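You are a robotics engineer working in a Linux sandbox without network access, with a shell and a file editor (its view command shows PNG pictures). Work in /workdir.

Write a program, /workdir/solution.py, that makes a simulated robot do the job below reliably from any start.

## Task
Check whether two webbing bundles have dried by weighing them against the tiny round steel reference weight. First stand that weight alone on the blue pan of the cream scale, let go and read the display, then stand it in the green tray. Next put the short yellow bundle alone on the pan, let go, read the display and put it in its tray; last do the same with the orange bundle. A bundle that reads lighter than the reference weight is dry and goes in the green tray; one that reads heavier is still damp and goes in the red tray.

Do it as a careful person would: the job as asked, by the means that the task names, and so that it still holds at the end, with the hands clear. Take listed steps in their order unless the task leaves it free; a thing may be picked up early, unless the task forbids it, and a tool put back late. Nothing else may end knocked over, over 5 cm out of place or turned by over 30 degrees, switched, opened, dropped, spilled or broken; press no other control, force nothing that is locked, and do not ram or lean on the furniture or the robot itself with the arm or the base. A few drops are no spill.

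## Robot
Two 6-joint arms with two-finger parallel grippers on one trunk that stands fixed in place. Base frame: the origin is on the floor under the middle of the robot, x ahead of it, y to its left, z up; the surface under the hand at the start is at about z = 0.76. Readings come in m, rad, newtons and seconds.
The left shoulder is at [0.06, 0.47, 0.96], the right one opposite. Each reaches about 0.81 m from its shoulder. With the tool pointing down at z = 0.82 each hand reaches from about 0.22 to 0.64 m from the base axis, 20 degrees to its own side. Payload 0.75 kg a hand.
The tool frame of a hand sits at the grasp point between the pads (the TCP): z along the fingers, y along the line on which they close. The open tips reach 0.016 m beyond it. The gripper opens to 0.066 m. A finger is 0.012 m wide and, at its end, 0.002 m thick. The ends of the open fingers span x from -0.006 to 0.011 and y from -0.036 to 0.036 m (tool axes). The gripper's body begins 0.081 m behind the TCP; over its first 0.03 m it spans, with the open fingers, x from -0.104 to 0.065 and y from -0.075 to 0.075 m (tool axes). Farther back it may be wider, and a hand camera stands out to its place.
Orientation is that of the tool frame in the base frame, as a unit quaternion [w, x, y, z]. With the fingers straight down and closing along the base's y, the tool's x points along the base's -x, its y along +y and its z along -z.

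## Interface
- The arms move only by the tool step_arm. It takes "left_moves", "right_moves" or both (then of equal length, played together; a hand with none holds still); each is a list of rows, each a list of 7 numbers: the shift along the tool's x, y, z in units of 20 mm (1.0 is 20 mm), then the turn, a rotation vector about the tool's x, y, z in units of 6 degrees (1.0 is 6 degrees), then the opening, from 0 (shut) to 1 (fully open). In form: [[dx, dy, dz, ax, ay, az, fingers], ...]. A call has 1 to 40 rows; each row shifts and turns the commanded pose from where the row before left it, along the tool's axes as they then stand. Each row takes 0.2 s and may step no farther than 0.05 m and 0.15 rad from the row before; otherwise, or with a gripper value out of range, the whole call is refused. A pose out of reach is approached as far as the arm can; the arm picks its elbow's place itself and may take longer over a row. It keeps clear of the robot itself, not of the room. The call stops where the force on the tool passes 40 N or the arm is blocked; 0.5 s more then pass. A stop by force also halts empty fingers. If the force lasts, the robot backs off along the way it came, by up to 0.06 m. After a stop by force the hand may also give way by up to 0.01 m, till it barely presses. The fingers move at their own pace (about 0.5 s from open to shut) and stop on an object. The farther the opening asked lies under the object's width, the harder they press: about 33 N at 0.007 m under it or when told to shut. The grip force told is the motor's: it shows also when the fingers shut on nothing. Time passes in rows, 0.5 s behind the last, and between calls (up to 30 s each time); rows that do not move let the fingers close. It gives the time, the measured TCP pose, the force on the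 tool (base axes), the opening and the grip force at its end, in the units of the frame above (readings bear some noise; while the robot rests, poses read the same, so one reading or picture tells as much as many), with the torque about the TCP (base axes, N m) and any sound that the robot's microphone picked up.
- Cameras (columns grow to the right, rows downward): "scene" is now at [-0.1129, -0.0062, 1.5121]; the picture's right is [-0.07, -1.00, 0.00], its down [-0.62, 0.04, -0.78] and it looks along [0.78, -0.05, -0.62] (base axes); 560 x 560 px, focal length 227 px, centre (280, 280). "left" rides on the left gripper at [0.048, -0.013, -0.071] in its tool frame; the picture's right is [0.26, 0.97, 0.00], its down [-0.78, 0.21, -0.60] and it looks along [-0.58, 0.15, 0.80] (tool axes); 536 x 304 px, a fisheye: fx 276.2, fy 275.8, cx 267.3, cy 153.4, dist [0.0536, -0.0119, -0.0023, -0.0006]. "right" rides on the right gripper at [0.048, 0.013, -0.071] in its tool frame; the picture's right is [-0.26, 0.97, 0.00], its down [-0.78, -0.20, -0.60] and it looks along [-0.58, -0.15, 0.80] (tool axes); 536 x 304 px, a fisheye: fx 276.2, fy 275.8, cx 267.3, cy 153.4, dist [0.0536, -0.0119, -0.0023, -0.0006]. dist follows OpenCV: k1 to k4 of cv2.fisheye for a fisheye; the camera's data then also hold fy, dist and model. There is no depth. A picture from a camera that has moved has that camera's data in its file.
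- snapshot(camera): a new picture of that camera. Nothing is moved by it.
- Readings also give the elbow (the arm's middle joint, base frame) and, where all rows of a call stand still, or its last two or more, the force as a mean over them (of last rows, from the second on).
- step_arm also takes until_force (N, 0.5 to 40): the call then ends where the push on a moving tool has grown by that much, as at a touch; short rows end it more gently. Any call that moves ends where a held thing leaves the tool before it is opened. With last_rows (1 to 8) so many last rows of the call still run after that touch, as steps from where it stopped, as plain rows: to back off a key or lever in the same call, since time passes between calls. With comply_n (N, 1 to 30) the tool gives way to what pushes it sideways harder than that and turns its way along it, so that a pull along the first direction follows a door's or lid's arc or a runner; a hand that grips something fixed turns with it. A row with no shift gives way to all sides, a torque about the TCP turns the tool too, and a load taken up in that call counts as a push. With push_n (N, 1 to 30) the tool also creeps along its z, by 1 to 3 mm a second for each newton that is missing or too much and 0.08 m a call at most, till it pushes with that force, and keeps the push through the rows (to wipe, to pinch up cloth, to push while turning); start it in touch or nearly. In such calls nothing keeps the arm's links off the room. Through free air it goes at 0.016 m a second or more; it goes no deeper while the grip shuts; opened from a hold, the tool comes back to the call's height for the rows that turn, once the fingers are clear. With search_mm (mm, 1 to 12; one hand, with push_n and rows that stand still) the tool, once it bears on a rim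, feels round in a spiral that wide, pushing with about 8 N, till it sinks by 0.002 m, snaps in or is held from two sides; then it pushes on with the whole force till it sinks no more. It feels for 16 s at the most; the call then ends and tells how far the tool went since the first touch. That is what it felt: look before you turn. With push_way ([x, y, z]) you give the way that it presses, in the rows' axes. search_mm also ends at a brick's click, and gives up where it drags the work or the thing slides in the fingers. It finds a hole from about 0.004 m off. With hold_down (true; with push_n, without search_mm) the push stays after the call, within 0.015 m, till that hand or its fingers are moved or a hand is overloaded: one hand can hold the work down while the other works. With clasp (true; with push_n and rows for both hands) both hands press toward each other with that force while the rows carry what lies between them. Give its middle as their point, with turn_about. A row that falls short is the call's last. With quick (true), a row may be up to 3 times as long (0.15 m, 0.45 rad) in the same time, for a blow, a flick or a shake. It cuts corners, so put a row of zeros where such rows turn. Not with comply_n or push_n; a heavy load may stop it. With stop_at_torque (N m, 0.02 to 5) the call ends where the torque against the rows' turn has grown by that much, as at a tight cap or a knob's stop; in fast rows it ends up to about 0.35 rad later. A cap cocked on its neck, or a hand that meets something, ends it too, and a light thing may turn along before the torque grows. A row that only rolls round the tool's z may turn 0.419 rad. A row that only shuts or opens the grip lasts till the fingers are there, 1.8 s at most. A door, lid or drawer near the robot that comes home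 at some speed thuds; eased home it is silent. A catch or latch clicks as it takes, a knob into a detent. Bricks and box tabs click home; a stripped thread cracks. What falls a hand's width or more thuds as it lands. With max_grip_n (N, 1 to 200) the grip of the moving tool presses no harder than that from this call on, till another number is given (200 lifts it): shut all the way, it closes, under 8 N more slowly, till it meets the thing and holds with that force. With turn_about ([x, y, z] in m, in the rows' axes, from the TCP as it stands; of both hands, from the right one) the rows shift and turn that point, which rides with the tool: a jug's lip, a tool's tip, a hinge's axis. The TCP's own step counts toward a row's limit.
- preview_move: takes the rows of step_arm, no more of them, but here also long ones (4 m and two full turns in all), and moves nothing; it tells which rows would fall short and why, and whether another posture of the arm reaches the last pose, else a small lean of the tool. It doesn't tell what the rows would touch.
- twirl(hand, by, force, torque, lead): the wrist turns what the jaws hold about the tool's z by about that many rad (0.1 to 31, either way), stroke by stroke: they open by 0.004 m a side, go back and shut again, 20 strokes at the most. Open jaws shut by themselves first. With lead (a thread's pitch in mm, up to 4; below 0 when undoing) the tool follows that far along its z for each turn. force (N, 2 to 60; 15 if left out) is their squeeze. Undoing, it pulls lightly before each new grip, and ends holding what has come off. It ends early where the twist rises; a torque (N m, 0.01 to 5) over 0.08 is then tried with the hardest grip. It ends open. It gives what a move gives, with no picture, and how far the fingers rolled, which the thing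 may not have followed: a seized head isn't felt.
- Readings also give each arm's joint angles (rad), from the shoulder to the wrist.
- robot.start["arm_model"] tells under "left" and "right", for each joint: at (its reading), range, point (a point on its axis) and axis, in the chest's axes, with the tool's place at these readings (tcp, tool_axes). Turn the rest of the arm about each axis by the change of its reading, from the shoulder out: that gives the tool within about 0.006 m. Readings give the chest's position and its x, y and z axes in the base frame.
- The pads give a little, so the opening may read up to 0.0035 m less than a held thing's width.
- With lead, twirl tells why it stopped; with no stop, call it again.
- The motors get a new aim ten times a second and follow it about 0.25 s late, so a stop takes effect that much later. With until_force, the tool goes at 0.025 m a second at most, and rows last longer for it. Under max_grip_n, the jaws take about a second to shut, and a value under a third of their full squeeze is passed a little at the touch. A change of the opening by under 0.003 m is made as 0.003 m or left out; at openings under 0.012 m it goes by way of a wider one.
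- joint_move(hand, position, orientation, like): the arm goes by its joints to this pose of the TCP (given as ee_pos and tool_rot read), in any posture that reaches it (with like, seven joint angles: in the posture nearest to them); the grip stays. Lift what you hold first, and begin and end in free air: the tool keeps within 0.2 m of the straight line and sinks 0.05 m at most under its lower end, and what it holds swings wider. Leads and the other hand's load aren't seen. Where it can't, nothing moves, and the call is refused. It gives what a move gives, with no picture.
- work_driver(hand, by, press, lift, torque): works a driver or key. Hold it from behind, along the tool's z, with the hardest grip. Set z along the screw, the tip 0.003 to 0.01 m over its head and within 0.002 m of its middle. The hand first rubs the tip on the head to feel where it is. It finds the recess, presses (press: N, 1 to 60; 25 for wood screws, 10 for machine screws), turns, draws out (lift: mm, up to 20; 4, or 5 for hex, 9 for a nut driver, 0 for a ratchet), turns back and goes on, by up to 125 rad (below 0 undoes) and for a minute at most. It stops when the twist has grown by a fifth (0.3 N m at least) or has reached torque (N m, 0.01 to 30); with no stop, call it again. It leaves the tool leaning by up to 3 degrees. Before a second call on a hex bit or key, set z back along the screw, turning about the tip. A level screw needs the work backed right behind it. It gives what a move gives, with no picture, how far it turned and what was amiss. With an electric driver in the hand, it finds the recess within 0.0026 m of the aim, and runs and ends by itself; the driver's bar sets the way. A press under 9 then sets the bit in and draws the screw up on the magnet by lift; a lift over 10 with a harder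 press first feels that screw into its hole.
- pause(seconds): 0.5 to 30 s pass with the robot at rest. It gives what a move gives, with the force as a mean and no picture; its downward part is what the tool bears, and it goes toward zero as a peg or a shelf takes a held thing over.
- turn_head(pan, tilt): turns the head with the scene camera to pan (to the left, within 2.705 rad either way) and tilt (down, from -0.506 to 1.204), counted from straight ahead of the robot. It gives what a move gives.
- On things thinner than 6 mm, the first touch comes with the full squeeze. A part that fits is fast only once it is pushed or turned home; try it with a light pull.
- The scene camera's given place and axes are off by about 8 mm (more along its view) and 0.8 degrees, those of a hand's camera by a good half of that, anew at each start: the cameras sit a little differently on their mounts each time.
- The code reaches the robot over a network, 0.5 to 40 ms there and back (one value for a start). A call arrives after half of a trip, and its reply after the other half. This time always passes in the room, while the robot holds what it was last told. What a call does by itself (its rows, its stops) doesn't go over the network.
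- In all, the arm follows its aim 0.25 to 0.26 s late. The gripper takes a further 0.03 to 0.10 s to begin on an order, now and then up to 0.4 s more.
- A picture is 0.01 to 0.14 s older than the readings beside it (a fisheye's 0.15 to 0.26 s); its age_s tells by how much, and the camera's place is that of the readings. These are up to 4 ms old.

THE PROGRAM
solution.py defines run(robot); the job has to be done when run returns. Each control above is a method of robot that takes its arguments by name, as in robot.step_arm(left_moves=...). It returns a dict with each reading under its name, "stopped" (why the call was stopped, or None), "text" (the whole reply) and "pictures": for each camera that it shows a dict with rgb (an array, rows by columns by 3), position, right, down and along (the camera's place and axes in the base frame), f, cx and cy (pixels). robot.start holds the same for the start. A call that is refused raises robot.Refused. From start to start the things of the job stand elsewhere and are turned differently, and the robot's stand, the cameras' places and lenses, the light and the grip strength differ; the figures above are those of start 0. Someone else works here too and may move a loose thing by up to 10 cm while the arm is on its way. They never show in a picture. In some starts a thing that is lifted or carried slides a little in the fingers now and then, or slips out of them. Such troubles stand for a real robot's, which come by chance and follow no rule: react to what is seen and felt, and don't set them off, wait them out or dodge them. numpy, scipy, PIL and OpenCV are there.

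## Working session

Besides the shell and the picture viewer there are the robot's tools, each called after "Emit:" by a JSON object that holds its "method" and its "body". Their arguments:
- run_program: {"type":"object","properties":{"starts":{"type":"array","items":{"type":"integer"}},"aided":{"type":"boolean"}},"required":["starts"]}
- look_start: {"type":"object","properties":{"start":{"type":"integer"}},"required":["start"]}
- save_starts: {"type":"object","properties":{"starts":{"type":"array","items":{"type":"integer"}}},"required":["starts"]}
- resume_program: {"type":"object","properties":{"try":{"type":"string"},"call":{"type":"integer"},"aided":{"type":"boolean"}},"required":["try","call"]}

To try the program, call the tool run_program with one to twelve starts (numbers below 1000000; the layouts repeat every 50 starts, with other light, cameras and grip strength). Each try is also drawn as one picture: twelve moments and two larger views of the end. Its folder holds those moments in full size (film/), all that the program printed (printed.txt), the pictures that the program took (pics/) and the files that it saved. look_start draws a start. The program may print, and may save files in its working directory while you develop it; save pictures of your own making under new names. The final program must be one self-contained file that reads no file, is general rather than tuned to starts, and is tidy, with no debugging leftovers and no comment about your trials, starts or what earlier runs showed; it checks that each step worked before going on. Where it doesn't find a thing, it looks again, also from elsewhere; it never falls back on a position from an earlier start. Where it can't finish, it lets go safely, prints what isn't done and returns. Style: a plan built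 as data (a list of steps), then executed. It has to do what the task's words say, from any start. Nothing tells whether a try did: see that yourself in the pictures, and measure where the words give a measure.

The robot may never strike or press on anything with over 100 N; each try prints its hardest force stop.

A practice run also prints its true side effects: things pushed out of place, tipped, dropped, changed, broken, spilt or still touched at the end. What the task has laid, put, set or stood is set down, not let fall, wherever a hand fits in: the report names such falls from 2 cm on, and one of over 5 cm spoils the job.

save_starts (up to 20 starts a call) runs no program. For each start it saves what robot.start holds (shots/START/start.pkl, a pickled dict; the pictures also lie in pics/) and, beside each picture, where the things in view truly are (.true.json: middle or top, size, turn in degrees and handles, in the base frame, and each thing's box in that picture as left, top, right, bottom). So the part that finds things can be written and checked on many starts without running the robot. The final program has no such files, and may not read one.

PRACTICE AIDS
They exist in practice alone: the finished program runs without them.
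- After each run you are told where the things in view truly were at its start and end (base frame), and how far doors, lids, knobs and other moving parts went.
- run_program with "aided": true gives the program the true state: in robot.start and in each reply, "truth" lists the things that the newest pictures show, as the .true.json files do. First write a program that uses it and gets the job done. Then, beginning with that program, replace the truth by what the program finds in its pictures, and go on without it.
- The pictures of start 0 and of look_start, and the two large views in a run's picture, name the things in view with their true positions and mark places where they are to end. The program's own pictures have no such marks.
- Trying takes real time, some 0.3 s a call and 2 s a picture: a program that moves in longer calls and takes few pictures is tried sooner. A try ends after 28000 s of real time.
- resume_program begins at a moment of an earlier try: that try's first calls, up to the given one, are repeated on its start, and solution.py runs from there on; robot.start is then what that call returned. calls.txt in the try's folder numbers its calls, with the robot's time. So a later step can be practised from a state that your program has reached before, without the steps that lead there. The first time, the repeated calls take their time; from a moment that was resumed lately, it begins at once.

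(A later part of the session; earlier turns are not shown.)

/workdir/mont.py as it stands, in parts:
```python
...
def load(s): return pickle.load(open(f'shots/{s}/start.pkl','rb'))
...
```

```bash
cd /workdir; ls runs/005_start0 runs/005_start0/pics; cut -c1-260 runs/005_start0/printed.txt | grep -v -E '^(left_|chest|head)' | head -80
```

```text
runs/005_start0:
calls.txt
film
film.png
log.pkl
pics
printed.txt
solution.py

runs/005_start0/pics:
000_left.json
000_left.png
000_right.json
000_right.png
000_scene.json
000_scene.png
005_right.json
005_right.png
006_scene.json
006_scene.png
008_right.json
008_right.png
037_right.json
037_right.png
/workdir/runs/005_start0 ['stopped', 'text', 'time', 'left_ee_pos', 'left_tool_rot', 'left_contact_force', 'left_moment', 'left_opening', 'left_gripper_force', 'left_joint angles', 'left_elbow', 'right_ee_pos', 'right_tool_rot', 'right_contact_force', 'right_m
over t 2.5 err [ 0.1  1.4 -0.2] [ 0.2  0.8 -0.1] F [12.1, 2.7, 4.9] None [] 0.0661 0.0
time: 2.5
right_ee_pos: [0.3201, -0.4486, 0.9998]
right_tool_rot: [0.21, 0.001, 0.978, 0.002]
right_contact_force: [12.1, 2.7, 4.9]
right_moment: [-0.07, 0.27, -0.01]
right_opening: 0.0661
right_gripper_force: 0.0
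right_joint angles: [0.115, -0.578, 0.0, 2.356, -0.052, 0.944, 0.138]
right_elbow: [-0.0531, -0.4829, 1.2439]
right joints allow a turn about the tool's z of: [2.793, -3.142]
{'stopped': <class 'NoneType'>, 'text': <class 'str'>, 'time': <class 'float'>, 'left_ee_pos': <class 'list'>, 'left_tool_rot': <class 'list'>, 'left_contact_force': <class 'list'>, 'left_moment': <class 'list'>, 'left_opening': <class 'float'>, 'left_gripper_
zero t 3.3 err [-0.2  0.2 -0.8] [ 0.5  0.6 -0.1] F [12.2, 2.7, 5.2] None [] 0.0661 0.1
zero t 4.0 err [-0.3  0.2 -1. ] [ 0.5  0.6 -0.1] F [11.1, 3.8, 4.2] None [] 0.0661 0.0
zero t 4.8 err [-0.4  0.2 -1.1] [ 0.5  0.6 -0.1] F [11.5, 3.9, 4.1] None [] 0.0661 0.1
taken
dict_keys(['stopped', 'text', 'taken', 'truth', 'pictures'])
near t 6.5 err [0.9 3.  7.5] [ 0.7 -0.8  0.1] F [1.5, 1.6, 9.1] None [] 0.0661 0.1
y+2 t 7.2 err [1.6 2.  5.6] [ 0.7 -0.9 -0.2] F [1.3, -2.5, 9.0] None [] 0.0661 0.1
y+2 t 8.0 err [1.8 1.5 4.8] [ 0.7 -0.8 -0.2] F [0.4, -3.0, 8.8] None [] 0.0661 0.0
y+2 t 8.7 err [1.6 1.  4.1] [ 0.7 -0.8 -0.2] F [0.8, -2.4, 7.8] None [] 0.0661 0.0
y+2 t 9.5 err [1.4 1.4 3.9] [ 0.8 -0.8 -0.3] F [0.7, -2.5, 5.2] None [] 0.0661 0.1
y-2 t 10.2 err [1.6 2.3 4.1] [ 0.7 -0.8  0. ] F [1.4, 1.3, 8.0] None [] 0.0661 0.0
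y-2 t 11.0 err [1.3 2.3 3.7] [ 0.7 -0.8  0. ] F [0.9, 1.5, 8.8] None [] 0.0661 0.0
y-2 t 11.7 err [0.9 2.5 3.3] [ 0.7 -0.7  0. ] F [-4.4, 1.8, 3.9] None [] 0.0661 0.2
y-2 t 12.5 err [0.8 2.  3.1] [ 0.6 -0.7  0. ] F [-4.2, 2.3, 4.6] None [] 0.0661 0.0
z+2 t 13.2 err [-0.2  2.3  0.4] [ 0.9 -0.3 -0.2] F [-2.3, 0.4, -0.4] None [] 0.0661 0.1
z+2 t 14.0 err [-1.6  2.2 -2. ] [ 0.9 -0.1 -0.2] F [-0.5, -0.7, -4.6] None [] 0.0661 0.0
z+2 t 14.7 err [-3.6  2.6 -4.8] [ 0.9  0.8 -0.2] F [-1.0, -0.4, -8.7] None [] 0.0661 0.0
z+2 t 15.5 err [-4.7  2.6 -7. ] [ 1.   1.2 -0.2] F [0.8, -1.5, -12.9] None [] 0.0661 0.1
z-2 t 16.2 err [-3.7  2.5 -4.5] [ 0.9  0.9 -0.3] F [1.0, -0.5, -4.2] None [] 0.0661 0.1
z-2 t 16.9 err [-1.5  2.3 -1.6] [ 0.9  0.3 -0.2] F [-2.0, 1.2, 0.4] None [] 0.0661 0.0
z-2 t 17.7 err [0.4 1.7 1.5] [ 0.7 -0.4  0. ] F [-2.2, 2.9, 6.4] None [] 0.0661 0.0
z-2 t 18.4 err [1.5 1.2 3.1] [ 0.6 -0.8 -0.1] F [-1.0, 0.1, 8.9] None [] 0.0661 0.0
x+2 t 19.2 err [-0.9  1.5  1.2] [ 0.9 -0.3 -0.2] F [-6.7, 1.3, 5.7] None [] 0.0661 0.1
x+2 t 19.9 err [-3.2  1.7 -0.3] [ 0.9 -0.1 -0.2] F [-10.5, 1.2, 2.8] None [] 0.0661 0.0
x+2 t 20.7 err [-4.4  1.5 -1. ] [ 0.8  0.2 -0.1] F [-13.1, 0.2, 3.2] None [] 0.0661 0.1
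x+2 t 21.5 err [-4.6  1.4 -1.2] [ 0.9  0.2 -0.2] F [-12.1, -0.6, 2.3] None [] 0.0661 0.2
x-2 t 22.3 err [-2.1  2.  -0.9] [ 0.9  0.  -0.2] F [-2.7, -1.3, 0.3] None [] 0.0661 0.0
x-2 t 23.0 err [-0.1  2.  -0.9] [ 0.9  0.  -0.2] F [6.5, -1.6, -1.1] None [] 0.0661 0.1
x-2 t 23.8 err [ 0.6  2.2 -2. ] [ 0.9  0.3 -0.2] F [13.3, -1.4, -2.9] None [] 0.0661 0.1
x-2 t 24.5 err [ 0.5  2.3 -2.7] [ 0.9  0.4 -0.2] F [15.0, -1.2, -6.3] None [] 0.0661 0.1
nearer t 25.5 err [-1.7  3.5  2.1] [ 0.7 -0.2 -0.1] F [-8.2, -0.4, 4.7] None [] 0.0661 0.0
up t 26.4 err [-5.4  3.1 -9.9] [ 1.   1.3 -0.4] F [0.6, -0.3, -12.6] None [] 0.0661 0.1
aside t 28.0 err [-1.9  6.9 -0.1] [0.9 0.  0.1] F [-9.6, 7.1, 4.7] None [] 0.0331 0.1
touch t 30.8 err [ 2.5  3.7 28.6] [ 0.7 -0.5  0.7] F [3.3, -0.9, -2.7] stopped in row 11 (right hand): the force on the tool changed by as much as was asked; the commanded pose now lies on the row's line, as far along as the tool got [] 0.0331 0.1
time: 30.8
right_ee_pos: [0.4025, -0.5963, 0.7786]
right_tool_rot: [0.221, -0.005, 0.975, 0.007]
right_contact_force: [3.3, -0.9, -2.7]
right_moment: [0.0, -0.1, 0.03]
right_opening: 0.0331
right_gripper_force: 0.1
right_joint angles: [-0.466, 0.319, 0.0, 2.349, 1.216, 0.222, -1.644]
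right_elbow: [0.1949, -0.538, 1.2262]
right joints allow a turn about the tool's z of: [4.712, -1.396]
stopped in row 11 (right hand): the force on the tool changed by as much as was asked; the commanded pose now lies on the row's line, as far along as the tool got [ 0.4025 -0.5963  0.7786]
zero t 31.5 err [-0.4  0.   0. ] [-0.1  0.4 -0.2] F [5.7, 0.3, -2.1] None [] 0.0331 0.1
up t 32.9 err [ -5.4   2.  -11.2] [ 1.1  1.9 -0.7] F [-0.7, 1.3, -12.5] None [] 0.0331 0.0
right hand would fall short: row 21, 22, 23 (row 21: the arm is stretched; short by 0.009 m and 0.017 rad; no clear posture reaches the last pose from here)
time: 34.0
right_ee_pos: [0.3969, -0.5946, 0.8685]
right_tool_rot: [0.205, 0.001, 0.979, 0.015]
right_contact_force: [1.6, 1.5, -12.2]
right_moment: [-0.14, -0.24, -0.16]
right_opening: 0.0331
right_gripper_force: 0.1
right_joint angles: [-0.469, 0.037, 0.0, 2.293, 0.449, 0.496, -0.831]
right_elbow: [0.1229, -0.5019, 1.2581]
```

```bash
cd /workdir; python3 -c "
import cv2,numpy as np
a=[cv2.imread(f'runs/005_start0/pics/{n}_right.png') for n in ['005','008','037']]
cv2.imwrite('v/m.png',cv2.resize(np.vstack(a),None,fx=1.5,fy=1.5,interpolation=cv2.INTER_CUBIC))
import pickle
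L=pickle.load(open('runs/005_start0/log.pkl','rb'))
for t,r in L:
    if t=='snap': print(r['taken'], str(r['truth'])[:400]); print({k:v for k,v in list(r['pictures'].values())[0].items() if k!='rgb'})
"; head -5 runs/005_start0/calls.txt | cut -c1-200
```

```text
 [{'name': 'check weight', 'centre': [0.365, -0.493, 0.78], 'size': [0.024, 0.024, 0.04], 'yaw': 110.0, 'tilt': 0, 'foot_top_z': [0.76, 0.8]}, {'name': 'counting scale pan', 'top': [0.58, 0.043, 0.864], 'size': [0.26, 0.22], 'yaw': -90.0}, {'name': 'green pass tray', 'top': [0.45, -0.28, 0.764], 'size': [0.204, 0.184], 'yaw': 90.0}, {'name': 'webbing bundle', 'centre': [0.475, -0.455, 0.772], 'size
{'position': array([ 0.2465, -0.4374,  1.044 ]), 'right': array([0.2363, 0.965 , 0.1139]), 'down': array([ 0.4587, -0.214 ,  0.8625]), 'along': array([ 0.8567, -0.1515, -0.4932]), 'f': 276.2, 'cx': 267.3, 'cy': 153.4, 'fy': 275.8, 'dist': array([ 0.0536, -0.0119, -0.0023, -0.0006]), 'model': 'fisheye', 'age_s': 0.235}
 [{'name': 'check weight', 'centre': [0.365, -0.493, 0.78], 'size': [0.024, 0.024, 0.04], 'yaw': 110.0, 'tilt': 0, 'foot_top_z': [0.76, 0.8]}, {'name': 'counting scale pan', 'top': [0.58, 0.043, 0.864], 'size': [0.26, 0.22], 'yaw': -90.0}, {'name': 'green pass tray', 'top': [0.45, -0.28, 0.764], 'size': [0.204, 0.184], 'yaw': 90.0}, {'name': 'webbing bundle', 'centre': [0.475, -0.455, 0.772], 'size
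{'position': array([-0.113 , -0.0062,  1.5121]), 'right': array([-0.0659, -0.9978,  0.    ]), 'down': array([-0.6202,  0.041 , -0.7834]), 'along': array([ 0.7817, -0.0516, -0.6216]), 'f': 227.1, 'cx': 280.0, 'cy': 280.0, 'age_s': 0.017}
 [{'name': 'check weight', 'centre': [0.365, -0.493, 0.78], 'size': [0.024, 0.024, 0.04], 'yaw': 110.0, 'tilt': 0, 'foot_top_z': [0.76, 0.8]}, {'name': 'counting scale pan', 'top': [0.58, 0.043, 0.864], 'size': [0.26, 0.22], 'yaw': -90.0}, {'name': 'green pass tray', 'top': [0.45, -0.28, 0.764], 'size': [0.204, 0.184], 'yaw': 90.0}, {'name': 'webbing bundle', 'centre': [0.475, -0.455, 0.772], 'size
{'position': array([ 0.2516, -0.4783,  0.9258]), 'right': array([0.2283, 0.966 , 0.121 ]), 'down': array([ 0.4383, -0.2129,  0.8733]), 'along': array([ 0.8693, -0.1462, -0.4721]), 'f': 276.2, 'cx': 267.3, 'cy': 153.4, 'fy': 275.8, 'dist': array([ 0.0536, -0.0119, -0.0023, -0.0006]), 'model': 'fisheye', 'age_s': 0.214}
 [{'name': 'check weight', 'centre': [0.365, -0.493, 0.78], 'size': [0.024, 0.024, 0.04], 'yaw': 110.0, 'tilt': 0, 'foot_top_z': [0.76, 0.8]}, {'name': 'counting scale pan', 'top': [0.58, 0.043, 0.864], 'size': [0.26, 0.22], 'yaw': -90.0}, {'name': 'green pass tray', 'top': [0.45, -0.28, 0.764], 'size': [0.204, 0.184], 'yaw': 90.0}, {'name': 'webbing bundle', 'centre': [0.475, -0.455, 0.772], 'size
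{'position': array([ 0.2692, -0.4774,  0.8762]), 'right': array([0.2337, 0.9648, 0.1207]), 'down': array([ 0.4478, -0.2169,  0.8674]), 'along': array([ 0.863 , -0.1487, -0.4827]), 'f': 276.2, 'cx': 267.3, 'cy': 153.4, 'fy': 275.8, 'dist': array([ 0.0536, -0.0119, -0.0023, -0.0006]), 'model': 'fisheye', 'age_s': 0.22}
1 2.5 s step_arm
2 3.3 s step_arm
3 4.0 s step_arm
4 4.8 s step_arm
5 4.8 s snapshot
```

View /workdir/v/m.png

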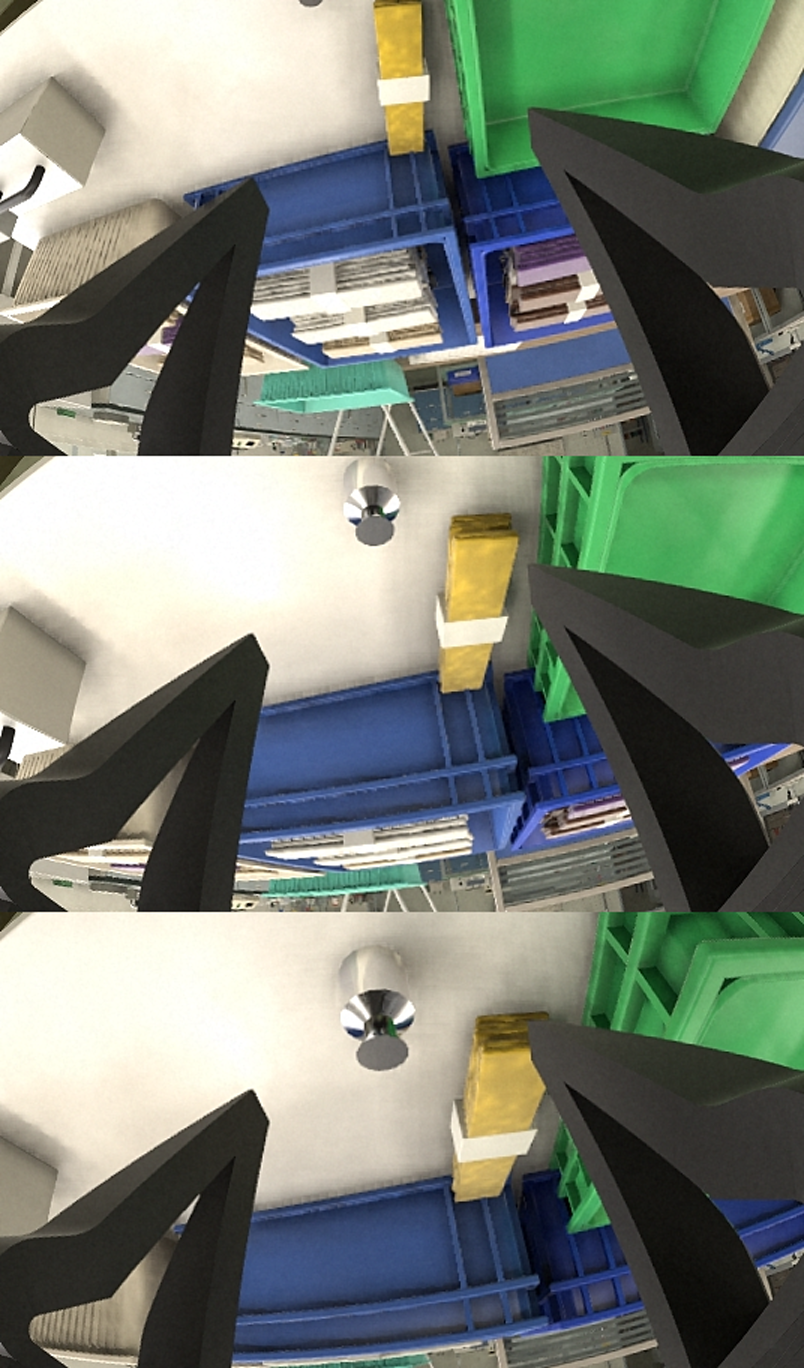

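```bash
cd /workdir; cat > lib0.py <<'E'
import numpy as np, pickle, json, cv2
from scipy.spatial.transform import Rotation as Rot
def load(s): return pickle.load(open(f'/workdir/shots/{s}/start.pkl','rb'))
def truth(s,c): return json.load(open(f'/workdir/shots/{s}/pics/000_{c}.true.json'))['things']
def proj_cam(p,X):
    if p.get('model')=='fisheye':
        r=np.hypot(X[...,0],X[...,1]); th=np.arctan2(r,X[...,2]); k=p['dist']; t2=th*th
        td=th*(1+t2*(k[0]+t2*(k[1]+t2*(k[2]+t2*k[3])))); s=td/np.maximum(r,1e-9)
        return np.stack([p['cx']+p['f']*X[...,0]*s,p['cy']+p['fy']*X[...,1]*s],-1)
    return np.stack([p['cx']+p['f']*X[...,0]/X[...,2],p['cy']+p['f']*X[...,1]/X[...,2]],-1)
def camR(p): 
    R=np.array([p['right'],p['down'],p['along']]).T
    u,_,v=np.linalg.svd(R); return u@v
def corners(t):
    s=np.array(t['size'])/2; R=Rot.from_euler('z',t['yaw'],degrees=True).as_matrix()
    return np.array([[a,b,c] for a in(-1,1) for b in(-1,1) for c in(-1,1)])*s@R.T+t['centre']
def pose(r,h):
    q=r[h+'_tool_rot']; return np.array(r[h+'_ee_pos']),Rot.from_quat([q[1],q[2],q[3],q[0]]).as_matrix()
E
cat > pnp0.py <<'E'
from lib0 import *
from scipy.optimize import least_squares
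np.set_printoptions(suppress=True,precision=1,linewidth=200)
for s in range(0,14):
    d=load(s); o=f'{s:2d} '
    for c in ['scene','left','right']:
        p=d['pictures'][c]; T=[t for t in truth(s,c) if 'box' in t and 'size' in t]
        R0=camR(p)
        def res(x):
            R=Rot.from_rotvec(x[3:]).as_matrix()@R0; out=[]
            for t in T:
                uv=proj_cam(p,(corners(t)-p['position']-x[:3])@R)
                out+=list(np.r_[uv.min(0),uv.max(0)]-t['box'])
            return np.array(out)
        r=least_squares(res,np.zeros(6),loss='soft_l1',x_scale=0.01)
        o+=f"| {c[0]} {r.x[:3]*1000} {np.degrees(r.x[3:])} rms {np.sqrt(np.mean(r.fun**2)):.1f} "
    print(o)
for s in range(0,50,5):
    d=load(s)
    for c in ['left','right']:
        p=d['pictures'][c]; P,R=pose(d,c)
        print(c[0],(R.T@(p['position']-P))*1000,np.round(R.T@camR(p),3).ravel()*100,p['f'],p['fy'],p['cx'],p['cy'],p['rgb'].shape,end=' ')
    print()
E
python3 pnp0.py
```

```text
 0 | s [  2.8 -22.6  -0.7] [ 1.7 -0.   0. ] rms 2.3 | l [  5.2 -27.5  18.4] [3.  2.3 0.9] rms 16.2 | r [82.5 16.3 12.6] [-0.7  8.1 -3.1] rms 17.8 
 1 | s [ -2.9 -10.2 -12.4] [ 0.8 -0.5  0.3] rms 2.7 | l [-13.4 -12.3  10.5] [1.3 1.1 4.7] rms 17.0 | r [28.8 -3.6 14.6] [-0.6  5.   1.2] rms 15.0 
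 2 | s [-19.6 -18.9  -1.2] [ 1.6 -0.5  1.1] rms 2.1 | l [ 10.7 -46.1  21.9] [3.1 2.4 5.6] rms 16.1 | r [28.3 10.9 17.7] [ 1.4  6.6 -1.7] rms 9.2 
 3 | s [ 1.5 16.8  4. ] [-0.3 -0.3 -0.7] rms 2.8 | l [14.5  8.4 14. ] [0.1 2.8 4.8] rms 24.3 | r [18.8 12.6 10.3] [ 1.8  3.  -5.3] rms 15.4 
 4 | s [-18.3 -29.7   5.7] [ 1.7 -1.4  0.7] rms 2.0 | l [ -2.6 -20.9  18.1] [ 3.4 -0.3  4.7] rms 18.2 | r [29.6  9.2 21.3] [ 1.   4.2 -4.8] rms 10.1 
 5 | s [-7.7 18.8  1.9] [-0.2 -0.2 -0.5] rms 2.6 | l [ 24.7 -16.3  23.8] [-1.1  0.4 -2. ] rms 19.7 | r [16.5 13.9  7.3] [-2.1 -0.  -1.7] rms 19.3 
 6 | s [ 6.8 -4.8  8.2] [-0.2  0.3  0.4] rms 2.9 | l [  6.2 -24.1  18.7] [ 3.3  1.9 -1.6] rms 16.0 | r [45.1 27.7 13. ] [ 1.3  3.9 -5.4] rms 13.9 
 7 | s [25.5 21.9  0. ] [-1.1  1.4 -0.8] rms 3.0 | l [ 0.1 12.8 14.1] [-2.7 -0.4  6.8] rms 18.3 | r [72.8 19.9 29.2] [-0.2  8.7 -3.4] rms 16.2 
 8 | s [-16.3 -12.8 -11.1] [ 1.  -0.8  0.7] rms 2.4 | l [-25.1 -40.8   2.3] [ 4.6 -4.7  2. ] rms 22.3 | r [ 5.9 -7.  11.6] [2.  4.2 1.1] rms 20.0 
 9 | s [12.8 -8.6 13.6] [-0.1  1.8  0.4] rms 2.5 | l [19.1  9.8 26.3] [-1.4  4.1  1.8] rms 16.9 | r [ 56.4 -14.8  19.9] [-0.5  4.3 -3.5] rms 12.9 
10 | s [-8.6 -3.1 12.5] [-0.7  0.1  0.2] rms 2.2 | l [-57.  -31.4 -14.9] [ 4.1 -9.4  0.8] rms 18.7 | r [17.6 13.5 14.6] [ 2.2  2.  -1.8] rms 13.9 
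11 | s [-12.3 -20.6   2.5] [ 0.9 -0.7  0.4] rms 2.9 | l [-15.7  18.   -8. ] [-0.4 -2.2 -4.8] rms 17.6 | r [54.  31.5  4.9] [-0.4  1.7 -4.2] rms 15.5 
12 | s [-0.4 29.2 -2.8] [-1.8 -0.3 -1.6] rms 2.2 | l [13.3 15.2 19.5] [-3.3  1.   1.3] rms 21.0 | r [18.   7.9 10.9] [ 1.9  3.2 -3.2] rms 22.8 
13 | s [12.7  2.3  5.2] [-0.7  0.7 -0.6] rms 2.5 | l [  2.6 -18.3  24.2] [-4.3  2.5  3.5] rms 21.4 | r [31.9 21.2 14.9] [ 1.1  2.1 -5.6] rms 14.8 
l [ 48.1 -12.5 -69.6] [ 25.6 -77.5 -57.8  96.7  20.6  15.3   0.1 -59.8  80.2] 276.2 275.8 267.3 153.4 (304, 536, 3) r [ 48.1  12.7 -71.2] [-25.6 -77.5 -57.7  96.7 -20.3 -15.6   0.3 -59.8  80.2] 276.2 275.8 267.3 153.4 (304, 536, 3) 
l [ 48.5 -13.3 -69.5] [ 25.6 -77.6 -57.7  96.7  20.6  15.3  -0.  -59.7  80.3] 276.2 275.8 267.3 153.4 (304, 536, 3) r [ 47.7  12.7 -71.4] [-25.8 -77.6 -57.5  96.6 -20.7 -15.4   0.  -59.5  80.3] 276.2 275.8 267.3 153.4 (304, 536, 3) 
l [ 47.4 -12.1 -69.7] [ 25.5 -77.7 -57.6  96.7  20.5  15.2  -0.  -59.6  80.3] 276.2 275.8 267.3 153.4 (304, 536, 3) r [ 48.2  12.9 -71.6] [-25.6 -77.6 -57.6  96.7 -20.6 -15.2  -0.  -59.6  80.3] 276.2 275.8 267.3 153.4 (304, 536, 3) 
l [ 47.8 -13.7 -69.6] [ 25.6 -77.6 -57.6  96.7  20.5  15.3  -0.1 -59.6  80.3] 276.2 275.8 267.3 153.4 (304, 536, 3) r [ 47.7  12.9 -71.5] [-25.7 -77.6 -57.6  96.6 -20.6 -15.4   0.1 -59.6  80.3] 276.2 275.8 267.3 153.4 (304, 536, 3) 
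l [ 48.1 -13.6 -69.6] [ 25.5 -77.6 -57.7  96.7  20.4  15.4  -0.1 -59.7  80.2] 276.2 275.8 267.3 153.4 (304, 536, 3) r [ 48.2  13.1 -71.3] [-25.6 -77.5 -57.8  96.7 -20.5 -15.4   0.1 -59.8  80.2] 276.2 275.8 267.3 153.4 (304, 536, 3) 
l [ 47.9 -12.4 -69.7] [ 25.6 -77.6 -57.7  96.7  20.5  15.2   0.1 -59.7  80.2] 276.2 275.8 267.3 153.4 (304, 536, 3) r [ 48.   12.9 -71.4] [-25.7 -77.6 -57.7  96.6 -20.5 -15.4   0.1 -59.7  80.2] 276.2 275.8 267.3 153.4 (304, 536, 3) 
l [ 47.4 -12.5 -69.7] [ 25.6 -77.7 -57.5  96.7  20.5  15.3  -0.1 -59.5  80.4] 276.2 275.8 267.3 153.4 (304, 536, 3) r [ 48.2  12.8 -71.3] [-25.6 -77.7 -57.4  96.7 -20.6 -15.3   0.  -59.4  80.4] 276.2 275.8 267.3 153.4 (304, 536, 3) 
l [ 47.5 -13.4 -69.2] [ 25.6 -77.6 -57.6  96.7  20.6  15.3  -0.  -59.6  80.3] 276.2 275.8 267.3 153.4 (304, 536, 3) r [ 46.9  12.9 -70.5] [-25.7 -77.5 -57.8  96.7 -20.5 -15.5   0.2 -59.8  80.1] 276.2 275.8 267.3 153.4 (304, 536, 3) 
l [ 48.4 -11.8 -69.2] [ 25.6 -77.4 -57.8  96.7  20.5  15.4  -0.1 -59.9  80.1] 276.2 275.8 267.3 153.4 (304, 536, 3) r [ 48.   12.5 -71.6] [-25.6 -77.5 -57.8  96.7 -20.6 -15.2  -0.1 -59.8  80.2] 276.2 275.8 267.3 153.4 (304, 536, 3) 
l [ 47.6 -13.5 -69.9] [ 25.6 -77.5 -57.8  96.7  20.5  15.4  -0.  -59.8  80.1] 276.2 275.8 267.3 153.4 (304, 536, 3) r [ 47.8  13.1 -71.4] [-25.6 -77.6 -57.6  96.7 -20.5 -15.3   0.1 -59.6  80.3] 276.2 275.8 267.3 153.4 (304, 536, 3) 
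```

```bash
cd /workdir; cat > solution.py <<'E'
import sys; sys.path.insert(0,'/workdir')
from dev import *
def run(robot):
    log=[]
    try: main(robot,log)
    finally: pickle.dump(dict(log=log,start=robot.start),open('log.pkl','wb'))
def main(robot,log):
    T=robot.start['truth']; A=np.array
    W=A(find(T,'check weight')['centre']); pan=A(find(T,'counting scale pan')['top']); G=A(find(T,'green pass tray')['top']); Rd=A(find(T,'red reject tray')['top'])
    Y=find(T,'webbing bundle',0.154); O=find(T,'webbing bundle',0.19)
    L=Arm(robot,'left',log); R=Arm(robot,'right',log)
    L.go([0.25,0.50,1.10],ori(0,0),tag='park'); R.go([0.25,-0.60,1.10],ori(0,0),tag='park')
    R.snap('scene','scene')
    def disp(a,tag):
        s=1 if a.h=='right' else -1
        a.go([0.30,pan[1]+0.04,0.96],ori(s*10,0),tag='read'); a.snap(tag); a.snap(tag,'scene')
    R.go([G[0]-0.12,G[1],1.0],ori(0,0)); R.snap('green')
    R.go([G[0]-0.08,G[1],0.92],ori(0,0)); R.snap('green2')
    Rw=ori(45,22)
    R.go(W+[-0.04,-0.04,0.16],ori(45,0)); R.snap('w0')
    R.go(W+[-0.03,-0.03,0.07],Rw); R.snap('w1')
    R.to(W+[0,0,0.045],Rw); R.snap('w2')
    R.to(W+[0,0,0.003],Rw); R.snap('w3')
    R.go(R.p,g=0,tag='shut'); R.go(R.p,tag='wait'); R.snap('w4'); h=R.m()[0][2]-0.76
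    R.go(R.p+[0,0,0.16],tag='lift'); R.snap('w5')
    P=pan+[-0.06,-0.07,h]
    R.go(P+[0,0,0.04]); R.snap('w6')
    R.go(P-[0,0,0.02],until_force=4,step=0.005,tag='down'); R.go(R.p,g=1,tag='open'); R.snap('w7'); Pm=R.m()[0]
    R.go(Pm+[0,0,0.06]); R.snap('w8'); disp(R,'dW')
    R.go(Pm+[0,0,0.06],Rw); R.to(Pm); R.go(R.p,g=0,tag='shut'); R.go(R.p,tag='wait'); R.go(R.p+[0,0,0.06])
    P=G+[-0.03,0.05,h]; R.go(P+[0,0,0.13],ori(10,22)); R.snap('w9'); R.go(P+[0,0,0.03]); R.go(P-[0,0,0.02],until_force=4,step=0.005,tag='down'); R.go(R.p,g=1,tag='open'); R.snap('w10'); R.go(R.p+[0,0,0.05]); R.snap('w11'); R.go(R.p+[0,0,0.10])
    # yellow
    az=(Y['yaw']+45)%180-45; c=A(Y['centre']); u=A([np.cos(np.radians(az)),np.sin(np.radians(az)),0])
    R.go(c-0.08*u+[0,0,0.16],ori(az,0)); R.snap('y0')
    Ry=ori(az,25); c=c-0.015*u
    R.go(c+[0,0,0.09],Ry); R.snap('y1'); R.to(c+[0,0,0.045]); R.snap('y2'); R.to(c+[0,0,0.008],g=0.9); R.snap('y3')
    R.go(R.p,g=0,tag='shut'); R.go(R.p,tag='wait'); R.snap('y4'); h=R.m()[0][2]-0.76
    R.go(R.p+[0,0,0.17],tag='lift'); R.snap('y5')
    P=pan+[-0.05,-0.07,h]; R.go(P+[0,0,0.04],ori(45,25)); R.snap('y6')
    R.go(P-[0,0,0.02],until_force=4,step=0.005,tag='down'); R.go(R.p,g=1,tag='open'); R.snap('y7'); Pm=R.m()[0]
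    R.go(Pm+[0,0,0.06]); R.snap('y8'); disp(R,'dY')
    R.go(Pm+[0,0,0.06],ori(45,25)); R.to(Pm); R.go(R.p,g=0,tag='shut'); R.go(R.p,tag='wait'); R.go(R.p+[0,0,0.06])
    P=G+[-0.015,-0.03,h]; R.go(P+[0,0,0.13],ori(0,25)); R.snap('y9'); R.go(P+[0,0,0.03]); R.go(P-[0,0,0.02],until_force=4,step=0.005,tag='down'); R.go(R.p,g=0.85,tag='open'); R.snap('y10'); R.go(R.p+[0,0,0.2],g=1)
    R.go([0.25,-0.60,1.10],ori(0,0),tag='park')
    # orange
    L.go([Rd[0]-0.12,Rd[1],1.0],ori(0,0)); L.snap('red')
    az=O['yaw']%180-180; c=A(O['centre']); u=A([np.cos(np.radians(az)),np.sin(np.radians(az)),0])
    L.go(c-0.08*u+[0,0,0.16],ori(az,0)); L.snap('o0')
    Ro=ori(az,20); c=c-0.015*u
    L.go(c+[0,0,0.09],Ro); L.snap('o1'); L.to(c+[0,0,0.045]); L.snap('o2'); L.snap('o2','scene')
    r=L.go(L.p-[0,0,0.04],until_force=5,step=0.005); L.snap('o3')
    if L.m()[0][2]>0.795: 
        L.go(L.p+[0,0,0.2]); return
    L.go(L.p,g=0,tag='shut'); L.go(L.p,tag='wait'); L.snap('o4'); h=L.m()[0][2]-0.76
    L.go(L.p+[0,0,0.17],tag='lift'); L.snap('o5')
    P=pan+[-0.03,0.05,h]; L.go(P+[0,0,0.04],ori(-45,20)); L.snap('o6')
    L.go(P-[0,0,0.02],until_force=4,step=0.005,tag='down'); L.go(L.p,g=1,tag='open'); L.snap('o7'); Pm=L.m()[0]
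    L.go(Pm+[0,0,0.06]); L.snap('o8'); disp(L,'dO')
E
```

```text
(no output)
```

Emit:
{"method": "run_program", "body": {"starts": [1], "aided": true}}

```text
start 1: the program ran to its end; ended at 105 s after 106 calls; force stops 1, the hardest at 49 N; side effects: check weight tipped; check weight was dropped, not set down; check weight was let fall 10 cm into its place; picture: runs/006_start1/film.png
truly, at the start (base frame, m): check weight middle [0.362, -0.484, 0.78], turned 131.0 degrees; counting scale pan top [0.58, 0.042, 0.864], turned -90.0 degrees; green pass tray top [0.45, -0.28, 0.764], turned 90.0 degrees; webbing bundle middle [0.495, -0.493, 0.772], turned 96.0 degrees; webbing bundle middle [0.327, 0.332, 0.775], turned 86.0 degrees; red reject tray top [0.52, 0.33, 0.764], turned 90.0 degrees; counting scale tare button middle [0.383, -0.048, 0.829], slid to -0.0 (shut 0.0, open 0.004); pass tray middle [0.45, -0.28, 0.79], turned 90.0 degrees; counting scale middle [0.525, 0.042, 0.812], turned -90.0 degrees; webbing bundle middle [0.679, -0.28, 0.864], turned 92.0 degrees; webbing bundle middle [0.679, -0.28, 0.784], turned 90.0 degrees
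truly, at the end (base frame, m): check weight middle [0.458, -0.126, 0.772], turned 92.0 degrees; counting scale pan top [0.58, 0.043, 0.864], turned -90.0 degrees; green pass tray top [0.453, -0.275, 0.764], turned 93.0 degrees; webbing bundle middle [0.546, -0.48, 0.772], turned 109.0 degrees; webbing bundle middle [0.325, 0.332, 0.775], turned 86.0 degrees; red reject tray top [0.52, 0.33, 0.764], turned 90.0 degrees; reject tray middle [0.52, 0.33, 0.79], turned 90.0 degrees; counting scale middle [0.525, 0.043, 0.812], turned -90.0 degrees; counting scale tare button middle [0.383, -0.047, 0.829], slid to -0.0 (shut 0.0, open 0.004)
truly, parts that move: counting scale tare button slides from 0 (shut) to 4 (open) mm: -0 at the start, -0 to -0 on the way, -0 at the end
14.9, -3.1] 0.066 0.0 
r  t 74.3 at [0.443 0.017 0.967] err [-88.7  47.2  -9.2] [ -5.7   8.5 -13.3] F [-8.9, -9.8, -6.0] 0.066 0.1 
r  t 75.3 at [0.437 0.011 0.898] err [-94.4  41.4 -18. ] [ -6.6   9.1 -13.2] F [22.6, 30.5, 0.8] 0.066 0.0 
r corr t 76.6 at [ 0.519 -0.048  0.931] err [-106.8   24.2   -3.8] [ -4.8   8.1 -13.1] F [-26.7, -24.9, -5.3] 0.066 0.0 
r corr t 77.3 at [ 0.532 -0.036  0.914] err [-106.2   18.4   -6.4] [ -4.8   8.2 -13.2] F [-13.3, -10.3, -1.9] 0.066 0.0 
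r shut t 78.5 at [ 0.532 -0.035  0.906] err [-105.7   19.6  -14. ] [ -4.9   8.5 -13.1] F [0.8, 1.7, -1.0] 0.0 24.7 
r wait t 79.2 at [ 0.532 -0.036  0.903] err [-106.4   19.   -16.8] [ -5.3   8.8 -13.1] F [1.8, 1.8, 0.1] 0.0 25.6 
r  t 79.9 at [ 0.532 -0.036  0.903] err [-106.4   18.9  -76.9] [ -5.3   8.8 -13.1] F [1.6, 2.0, -0.5] 0.0 25.6 
r  t 83.0 at [ 0.272 -0.242  0.894] err [-162.7   68.5  -19.6] [ -4.9   8.2 -12.9] F [9.2, 12.2, -4.4] 0.0 25.4 
r  t 84.3 at [ 0.26  -0.248  0.805] err [-174.5   62.3   -8.6] [ -3.8   7.3 -13.2] F [2.2, 3.6, 6.7] 0.0 24.6 
r down t 86.0 at [ 0.257 -0.248  0.781] err [-177.8   62.1   17.5] [ -3.8   7.4 -13. ] F [2.4, 4.7, 6.9] 0.0 24.5 
r open t 87.1 at [ 0.257 -0.248  0.78 ] err [-177.9   61.5   16.6] [ -3.7   7.2 -13.2] F [1.8, 3.8, 7.3] 0.0558 0.2 
r  t 89.0 at [ 0.28  -0.242  0.964] err [-155.5   68.2    0. ] [ -5.8   8.4 -13. ] F [-0.3, 0.2, -9.7] 0.0656 0.0 
r park t 92.2 at [ 0.087 -0.445  1.134] err [-163.1  155.    33.8] [ -4.9   5.2 -12.8] F [1.1, 4.4, -8.6] 0.0656 0.1 
l  t 94.5 at [0.396 0.334 0.999] err [-4.1  3.8 -1.1] [-0.8  0.9  0.1] F [-12.0, 6.0, -4.1] 0.066 0.0 
l  t 97.8 at [0.334 0.41  0.927] err [ 1.7 -1.3 -7.8] [-0.8  1.6  0.3] F [14.3, -4.8, -0.5] 0.066 0.0 
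l  t 99.1 at [0.332 0.346 0.868] err [ 3.9 -1.3  2.9] [-0.8 -0.1 -0.1] F [1.6, 0.3, 7.4] 0.066 0.0 
l  t 100.0 at [0.332 0.344 0.823] err [ 4.3 -2.6  3.1] [-1.2  0.   0.1] F [2.9, 1.3, 7.4] 0.066 0.1 
l corr t 100.7 at [0.327 0.345 0.819] err [ 3.4 -4.3  2. ] [-1.2  0.3 -0.1] F [3.9, -1.1, 6.3] 0.066 0.1 
l corr t 101.5 at [0.327 0.346 0.819] err [ 2.6 -5.1  0.9] [-1.2  0.2 -0.1] F [3.4, -2.1, 5.9] 0.066 0.0 
l  t 103.2 at [0.328 0.347 0.803] err [ 3.5 -4.2 24.7] [-1.2  0.6  0.5] F [-2.2, 0.8, -1.9] 0.0658 0.1 stopped in row 6 (left hand): the force on the tool changed by as much as was asked; the commanded pose now lies on the row's line, as far along as the tool got
l  t 105.1 at [0.323 0.349 0.995] err [-4.7  2.1 -7.5] [ 0.1  0.8 -0.6] F [0.8, -2.0, -9.9] 0.066 0.1
```

```bash
cd /workdir; cut -c1-330 runs/006_start1/printed.txt | head -48
```

```text
l park t 3.7 at [0.254 0.501 1.096] err [ 3.5  1.3 -3.9] [-1.1  0.5 -0.2] F [8.7, 0.4, 5.3] 0.066 0.0 
r park t 6.8 at [ 0.249 -0.599  1.098] err [-0.9  1.2 -2.3] [ 0.8 -0.2  0.3] F [-8.0, 6.3, -11.1] 0.066 0.1 
r  t 9.8 at [ 0.328 -0.283  1.002] err [-2.2 -2.9  2.1] [ 0.3  0.2 -0.1] F [-10.5, -9.0, -4.8] 0.066 0.0 
r  t 10.9 at [ 0.372 -0.278  0.928] err [1.5 2.3 8.1] [ 0.7 -0.6  0. ] F [2.4, 1.0, 7.0] 0.066 0.1 
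r  t 13.2 at [ 0.324 -0.522  0.935] err [ 2.2  1.7 -4.9] [ 0.9  0.2 -0.1] F [14.5, -2.4, -2.3] 0.066 0.1 
r  t 14.6 at [ 0.336 -0.51   0.854] err [3.9 3.5 4.2] [ 0.7 -0.9  0.5] F [3.2, -0.3, 7.9] 0.066 0.0 
r  t 15.5 at [ 0.359 -0.48   0.827] err [-3.1  4.1  1.6] [ 0.9 -0.1  0.4] F [-12.2, 1.4, 4.2] 0.066 0.1 
r corr t 16.2 at [ 0.364 -0.483  0.825] err [-1.4  5.4  1.3] [ 0.8 -0.2  0.3] F [-12.6, 4.1, 4.1] 0.066 0.1 
r corr t 17.0 at [ 0.364 -0.484  0.824] err [0.4 4.9 0.8] [ 0.8 -0.2  0.2] F [-6.5, 2.8, 2.2] 0.066 0.1 
r  t 17.9 at [ 0.367 -0.48   0.788] err [4.6 3.5 5.3] [ 0.6 -1.   0.3] F [2.5, -2.4, 5.9] 0.066 0.2 
r corr t 18.6 at [ 0.363 -0.482  0.782] err [5.8 6.  4.5] [ 0.7 -1.   0.5] F [4.2, -1.0, 6.6] 0.066 0.0 
r corr t 19.3 at [ 0.361 -0.485  0.781] err [4.9 5.  2.9] [ 0.6 -0.9  0.1] F [5.0, 0.3, 2.7] 0.066 0.1 
r shut t 20.4 at [ 0.36  -0.486  0.781] err [3.9 4.1 2.8] [ 0.8 -0.7  0.1] F [2.8, -1.0, 2.8] 0.0228 33.1 
r wait t 21.1 at [ 0.36  -0.486  0.781] err [3.8 4.1 2.7] [ 0.9 -0.6  0.1] F [2.2, -1.8, 3.8] 0.0228 32.3 
r lift t 22.9 at [ 0.353 -0.487  0.928] err [ -3.1   3.2 -10.9] [1.3 1.4 0.1] F [1.0, 1.4, -12.3] 0.0228 33.0 
r  t 26.8 at [ 0.52  -0.03   0.926] err [ 0.2 -2.4  0.5] [-0.1  0.3 -0.1] F [-23.0, -23.1, -6.0] 0.0228 32.9 
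r down t 27.9 at [ 0.52  -0.03   0.927] err [ 0.4 -1.5 61.9] [-0.2  0.3 -0.1] F [-21.3, -21.6, -7.0] 0.0228 32.5 stopped in row 3 (right hand): the force on the tool changed by as much as was asked; the commanded pose now lies on the row's line, as far along as the tool got
r open t 29.3 at [ 0.521 -0.03   0.93 ] err [ 0.3 -0.2  3.2] [0. 0. 0.] F [-21.5, -20.5, -4.8] 0.0655 0.1 
r  t 30.4 at [ 0.521 -0.029  1.   ] err [0.4 0.7 9.6] [ 0.6 -0.6  0.1] F [-14.7, -14.1, -4.0] 0.0655 0.0 
r read t 31.9 at [0.43  0.016 0.978] err [129.8 -66.5  18.5] [  6.  -11.6  20.6] F [1.1, 1.0, 2.1] 0.0655 0.1 
r  t 32.8 at [0.437 0.015 0.978] err [-83.5  44.9 -11.9] [ -3.8   7.1 -12.7] F [-0.4, 0.3, -1.1] 0.0655 0.1 
r  t 33.7 at [0.429 0.008 0.902] err [-91.8  37.6 -28.2] [ -5.3   8.2 -12.8] F [21.6, 29.4, 0.4] 0.0655 0.1 
r corr t 35.1 at [ 0.511 -0.045  0.944] err [-101.9   22.2  -14.8] [ -3.5   7.  -12.6] F [-26.4, -25.4, -7.1] 0.0655 0.0 
r corr t 35.8 at [ 0.52  -0.036  0.936] err [-102.7   15.5   -9.6] [ -3.1   6.8 -12.7] F [-13.1, -12.1, -1.7] 0.0655 0.1 
r shut t 37.0 at [ 0.519 -0.036  0.931] err [-103.3   16.2  -13.9] [ -3.3   7.3 -12.7] F [0.3, 0.3, 2.1] 0.0 24.9 
r wait t 37.7 at [ 0.519 -0.036  0.93 ] err [-103.4   15.9  -15. ] [ -3.4   7.4 -12.7] F [-3.5, -3.4, 1.2] 0.0 24.1 
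r  t 38.4 at [ 0.519 -0.036  0.93 ] err [-103.4   15.8  -75.2] [ -3.6   7.4 -12.7] F [2.5, 2.8, 0.4] 0.0 24.4 
r  t 41.1 at [ 0.275 -0.169  0.874] err [-145.4   61.   -41. ] [ -4.7   7.6 -12.9] F [8.7, 14.7, -3.8] 0.0 24.7 
r  t 42.5 at [ 0.266 -0.172  0.789] err [-153.6   58.4  -26.1] [ -2.7   6.6 -13. ] F [1.1, 3.5, 5.8] 0.0 24.6 
r down t 44.2 at [ 0.262 -0.172  0.766] err [-157.9   58.3    0.7] [ -2.9   6.6 -12.8] F [1.5, 2.3, 6.2] 0.0 24.6 
r open t 45.3 at [ 0.261 -0.172  0.765] err [-158.6   58.1   -0.4] [ -2.7   6.7 -12.9] F [-0.9, -3.3, 3.8] 0.0656 0.0 
r  t 46.2 at [ 0.262 -0.179  0.799] err [-158.    50.9  -15.9] [ -5.1   7.7 -12.7] F [-2.2, -1.9, -10.2] 0.0656 0.2 
r  t 47.5 at [ 0.276 -0.171  0.896] err [-144.2   59.   -18.8] [ -5.1   7.7 -12.7] F [-1.4, -1.1, -10.4] 0.0656 0.0 
r  t 50.6 at [ 0.284 -0.517  0.938] err [-219.9   56.     5.8] [ -2.5   6.7 -12.6] F [-12.9, 2.5, -4.7] 0.0656 0.1 
r  t 52.0 at [ 0.288 -0.458  0.871] err [-209.    49.5    8.6] [ -3.2   6.3 -12.6] F [2.0, 0.4, 6.6] 0.0656 0.0 
r  t 52.9 at [ 0.282 -0.458  0.827] err [-215.    50.1    9.8] [ -2.7   6.2 -12.6] F [3.8, -1.1, 7.1] 0.0656 0.1 
r corr t 55.0 at [ 0.472 -0.552  0.79 ] err [-239.5    6.3  -16.9] [ -2.4   7.1 -12.5] F [-19.1, 8.2, 6.1] 0.0653 0.0 
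r corr t 55.9 at [ 0.506 -0.522  0.81 ] err [-230.1   -7.4  -24.3] [ -3.    7.6 -13.3] F [-24.5, 3.1, 2.9] 0.0655 0.0 
r  t 58.2 at [ 0.274 -0.458  0.783] err [-222.1   50.4    3.2] [ -2.4   7.9 -12.3] F [12.8, -2.3, -10.0] 0.0597 0.0 
r corr t 59.8 at [ 0.352 -0.492  0.781] err [-366.6   65.9    4. ] [ -1.4   8.2 -10.1] F [12.6, -5.4, 3.5] 0.0593 0.0 stopped in row 6 (right hand): the force on the tool passed its limit at 49 N (the readings are from after the stop); the commanded pose is now the measured one
r corr t 61.3 at [ 0.491 -0.508  0.782] err [-6.   0.3  1.5] [-0.3  0.3 -0.6] F [-17.4, 4.1, 4.7] 0.0585 0.0 
r shut t 62.2 at [ 0.494 -0.508  0.78 ] err [-2.8 -0.3 -0.3] [-0.3  0.3 -0.6] F [-18.4, 4.3, 3.8] 0.0 25.6 
r wait t 62.9 at [ 0.494 -0.508  0.78 ] err [-2.6 -0.3 -0.2] [-0.4  0.2 -0.6] F [-16.5, 4.5, 3.8] 0.0 25.9 
r lift t 64.6 at [ 0.492 -0.506  0.931] err [ -4.9   1.6 -18.6] [ 0.4  2.5 -0.6] F [-0.5, -0.3, -10.2] 0.0 25.7 
r  t 68.5 at [ 0.53  -0.033  0.913] err [ -0.4  -4.6 -10.7] [-1.4  0.5 -0.3] F [-24.0, -22.2, -4.1] 0.0 26.0 
r down t 69.8 at [ 0.531 -0.032  0.907] err [ 0.7 -4.  43.2] [-1.7  0.6 -0.4] F [-17.7, -16.8, -5.1] 0.0 25.7 stopped in row 4 (right hand): the force on the tool changed by as much as was asked; the commanded pose now lies on the row's line, as far along as the tool got
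r open t 71.0 at [ 0.531 -0.03   0.916] err [0.7 1.5 9.4] [ 0.2 -0.2 -0.1] F [-12.3, -12.1, -0.4] 0.066 0.1 
r  t 72.1 at [ 0.532 -0.029  0.986] err [ 0.6  1.2 10. ] [ 0.3 -0.3 -0.1] F [-21.3, -21.5, -7.2] 0.066 0.0 
```

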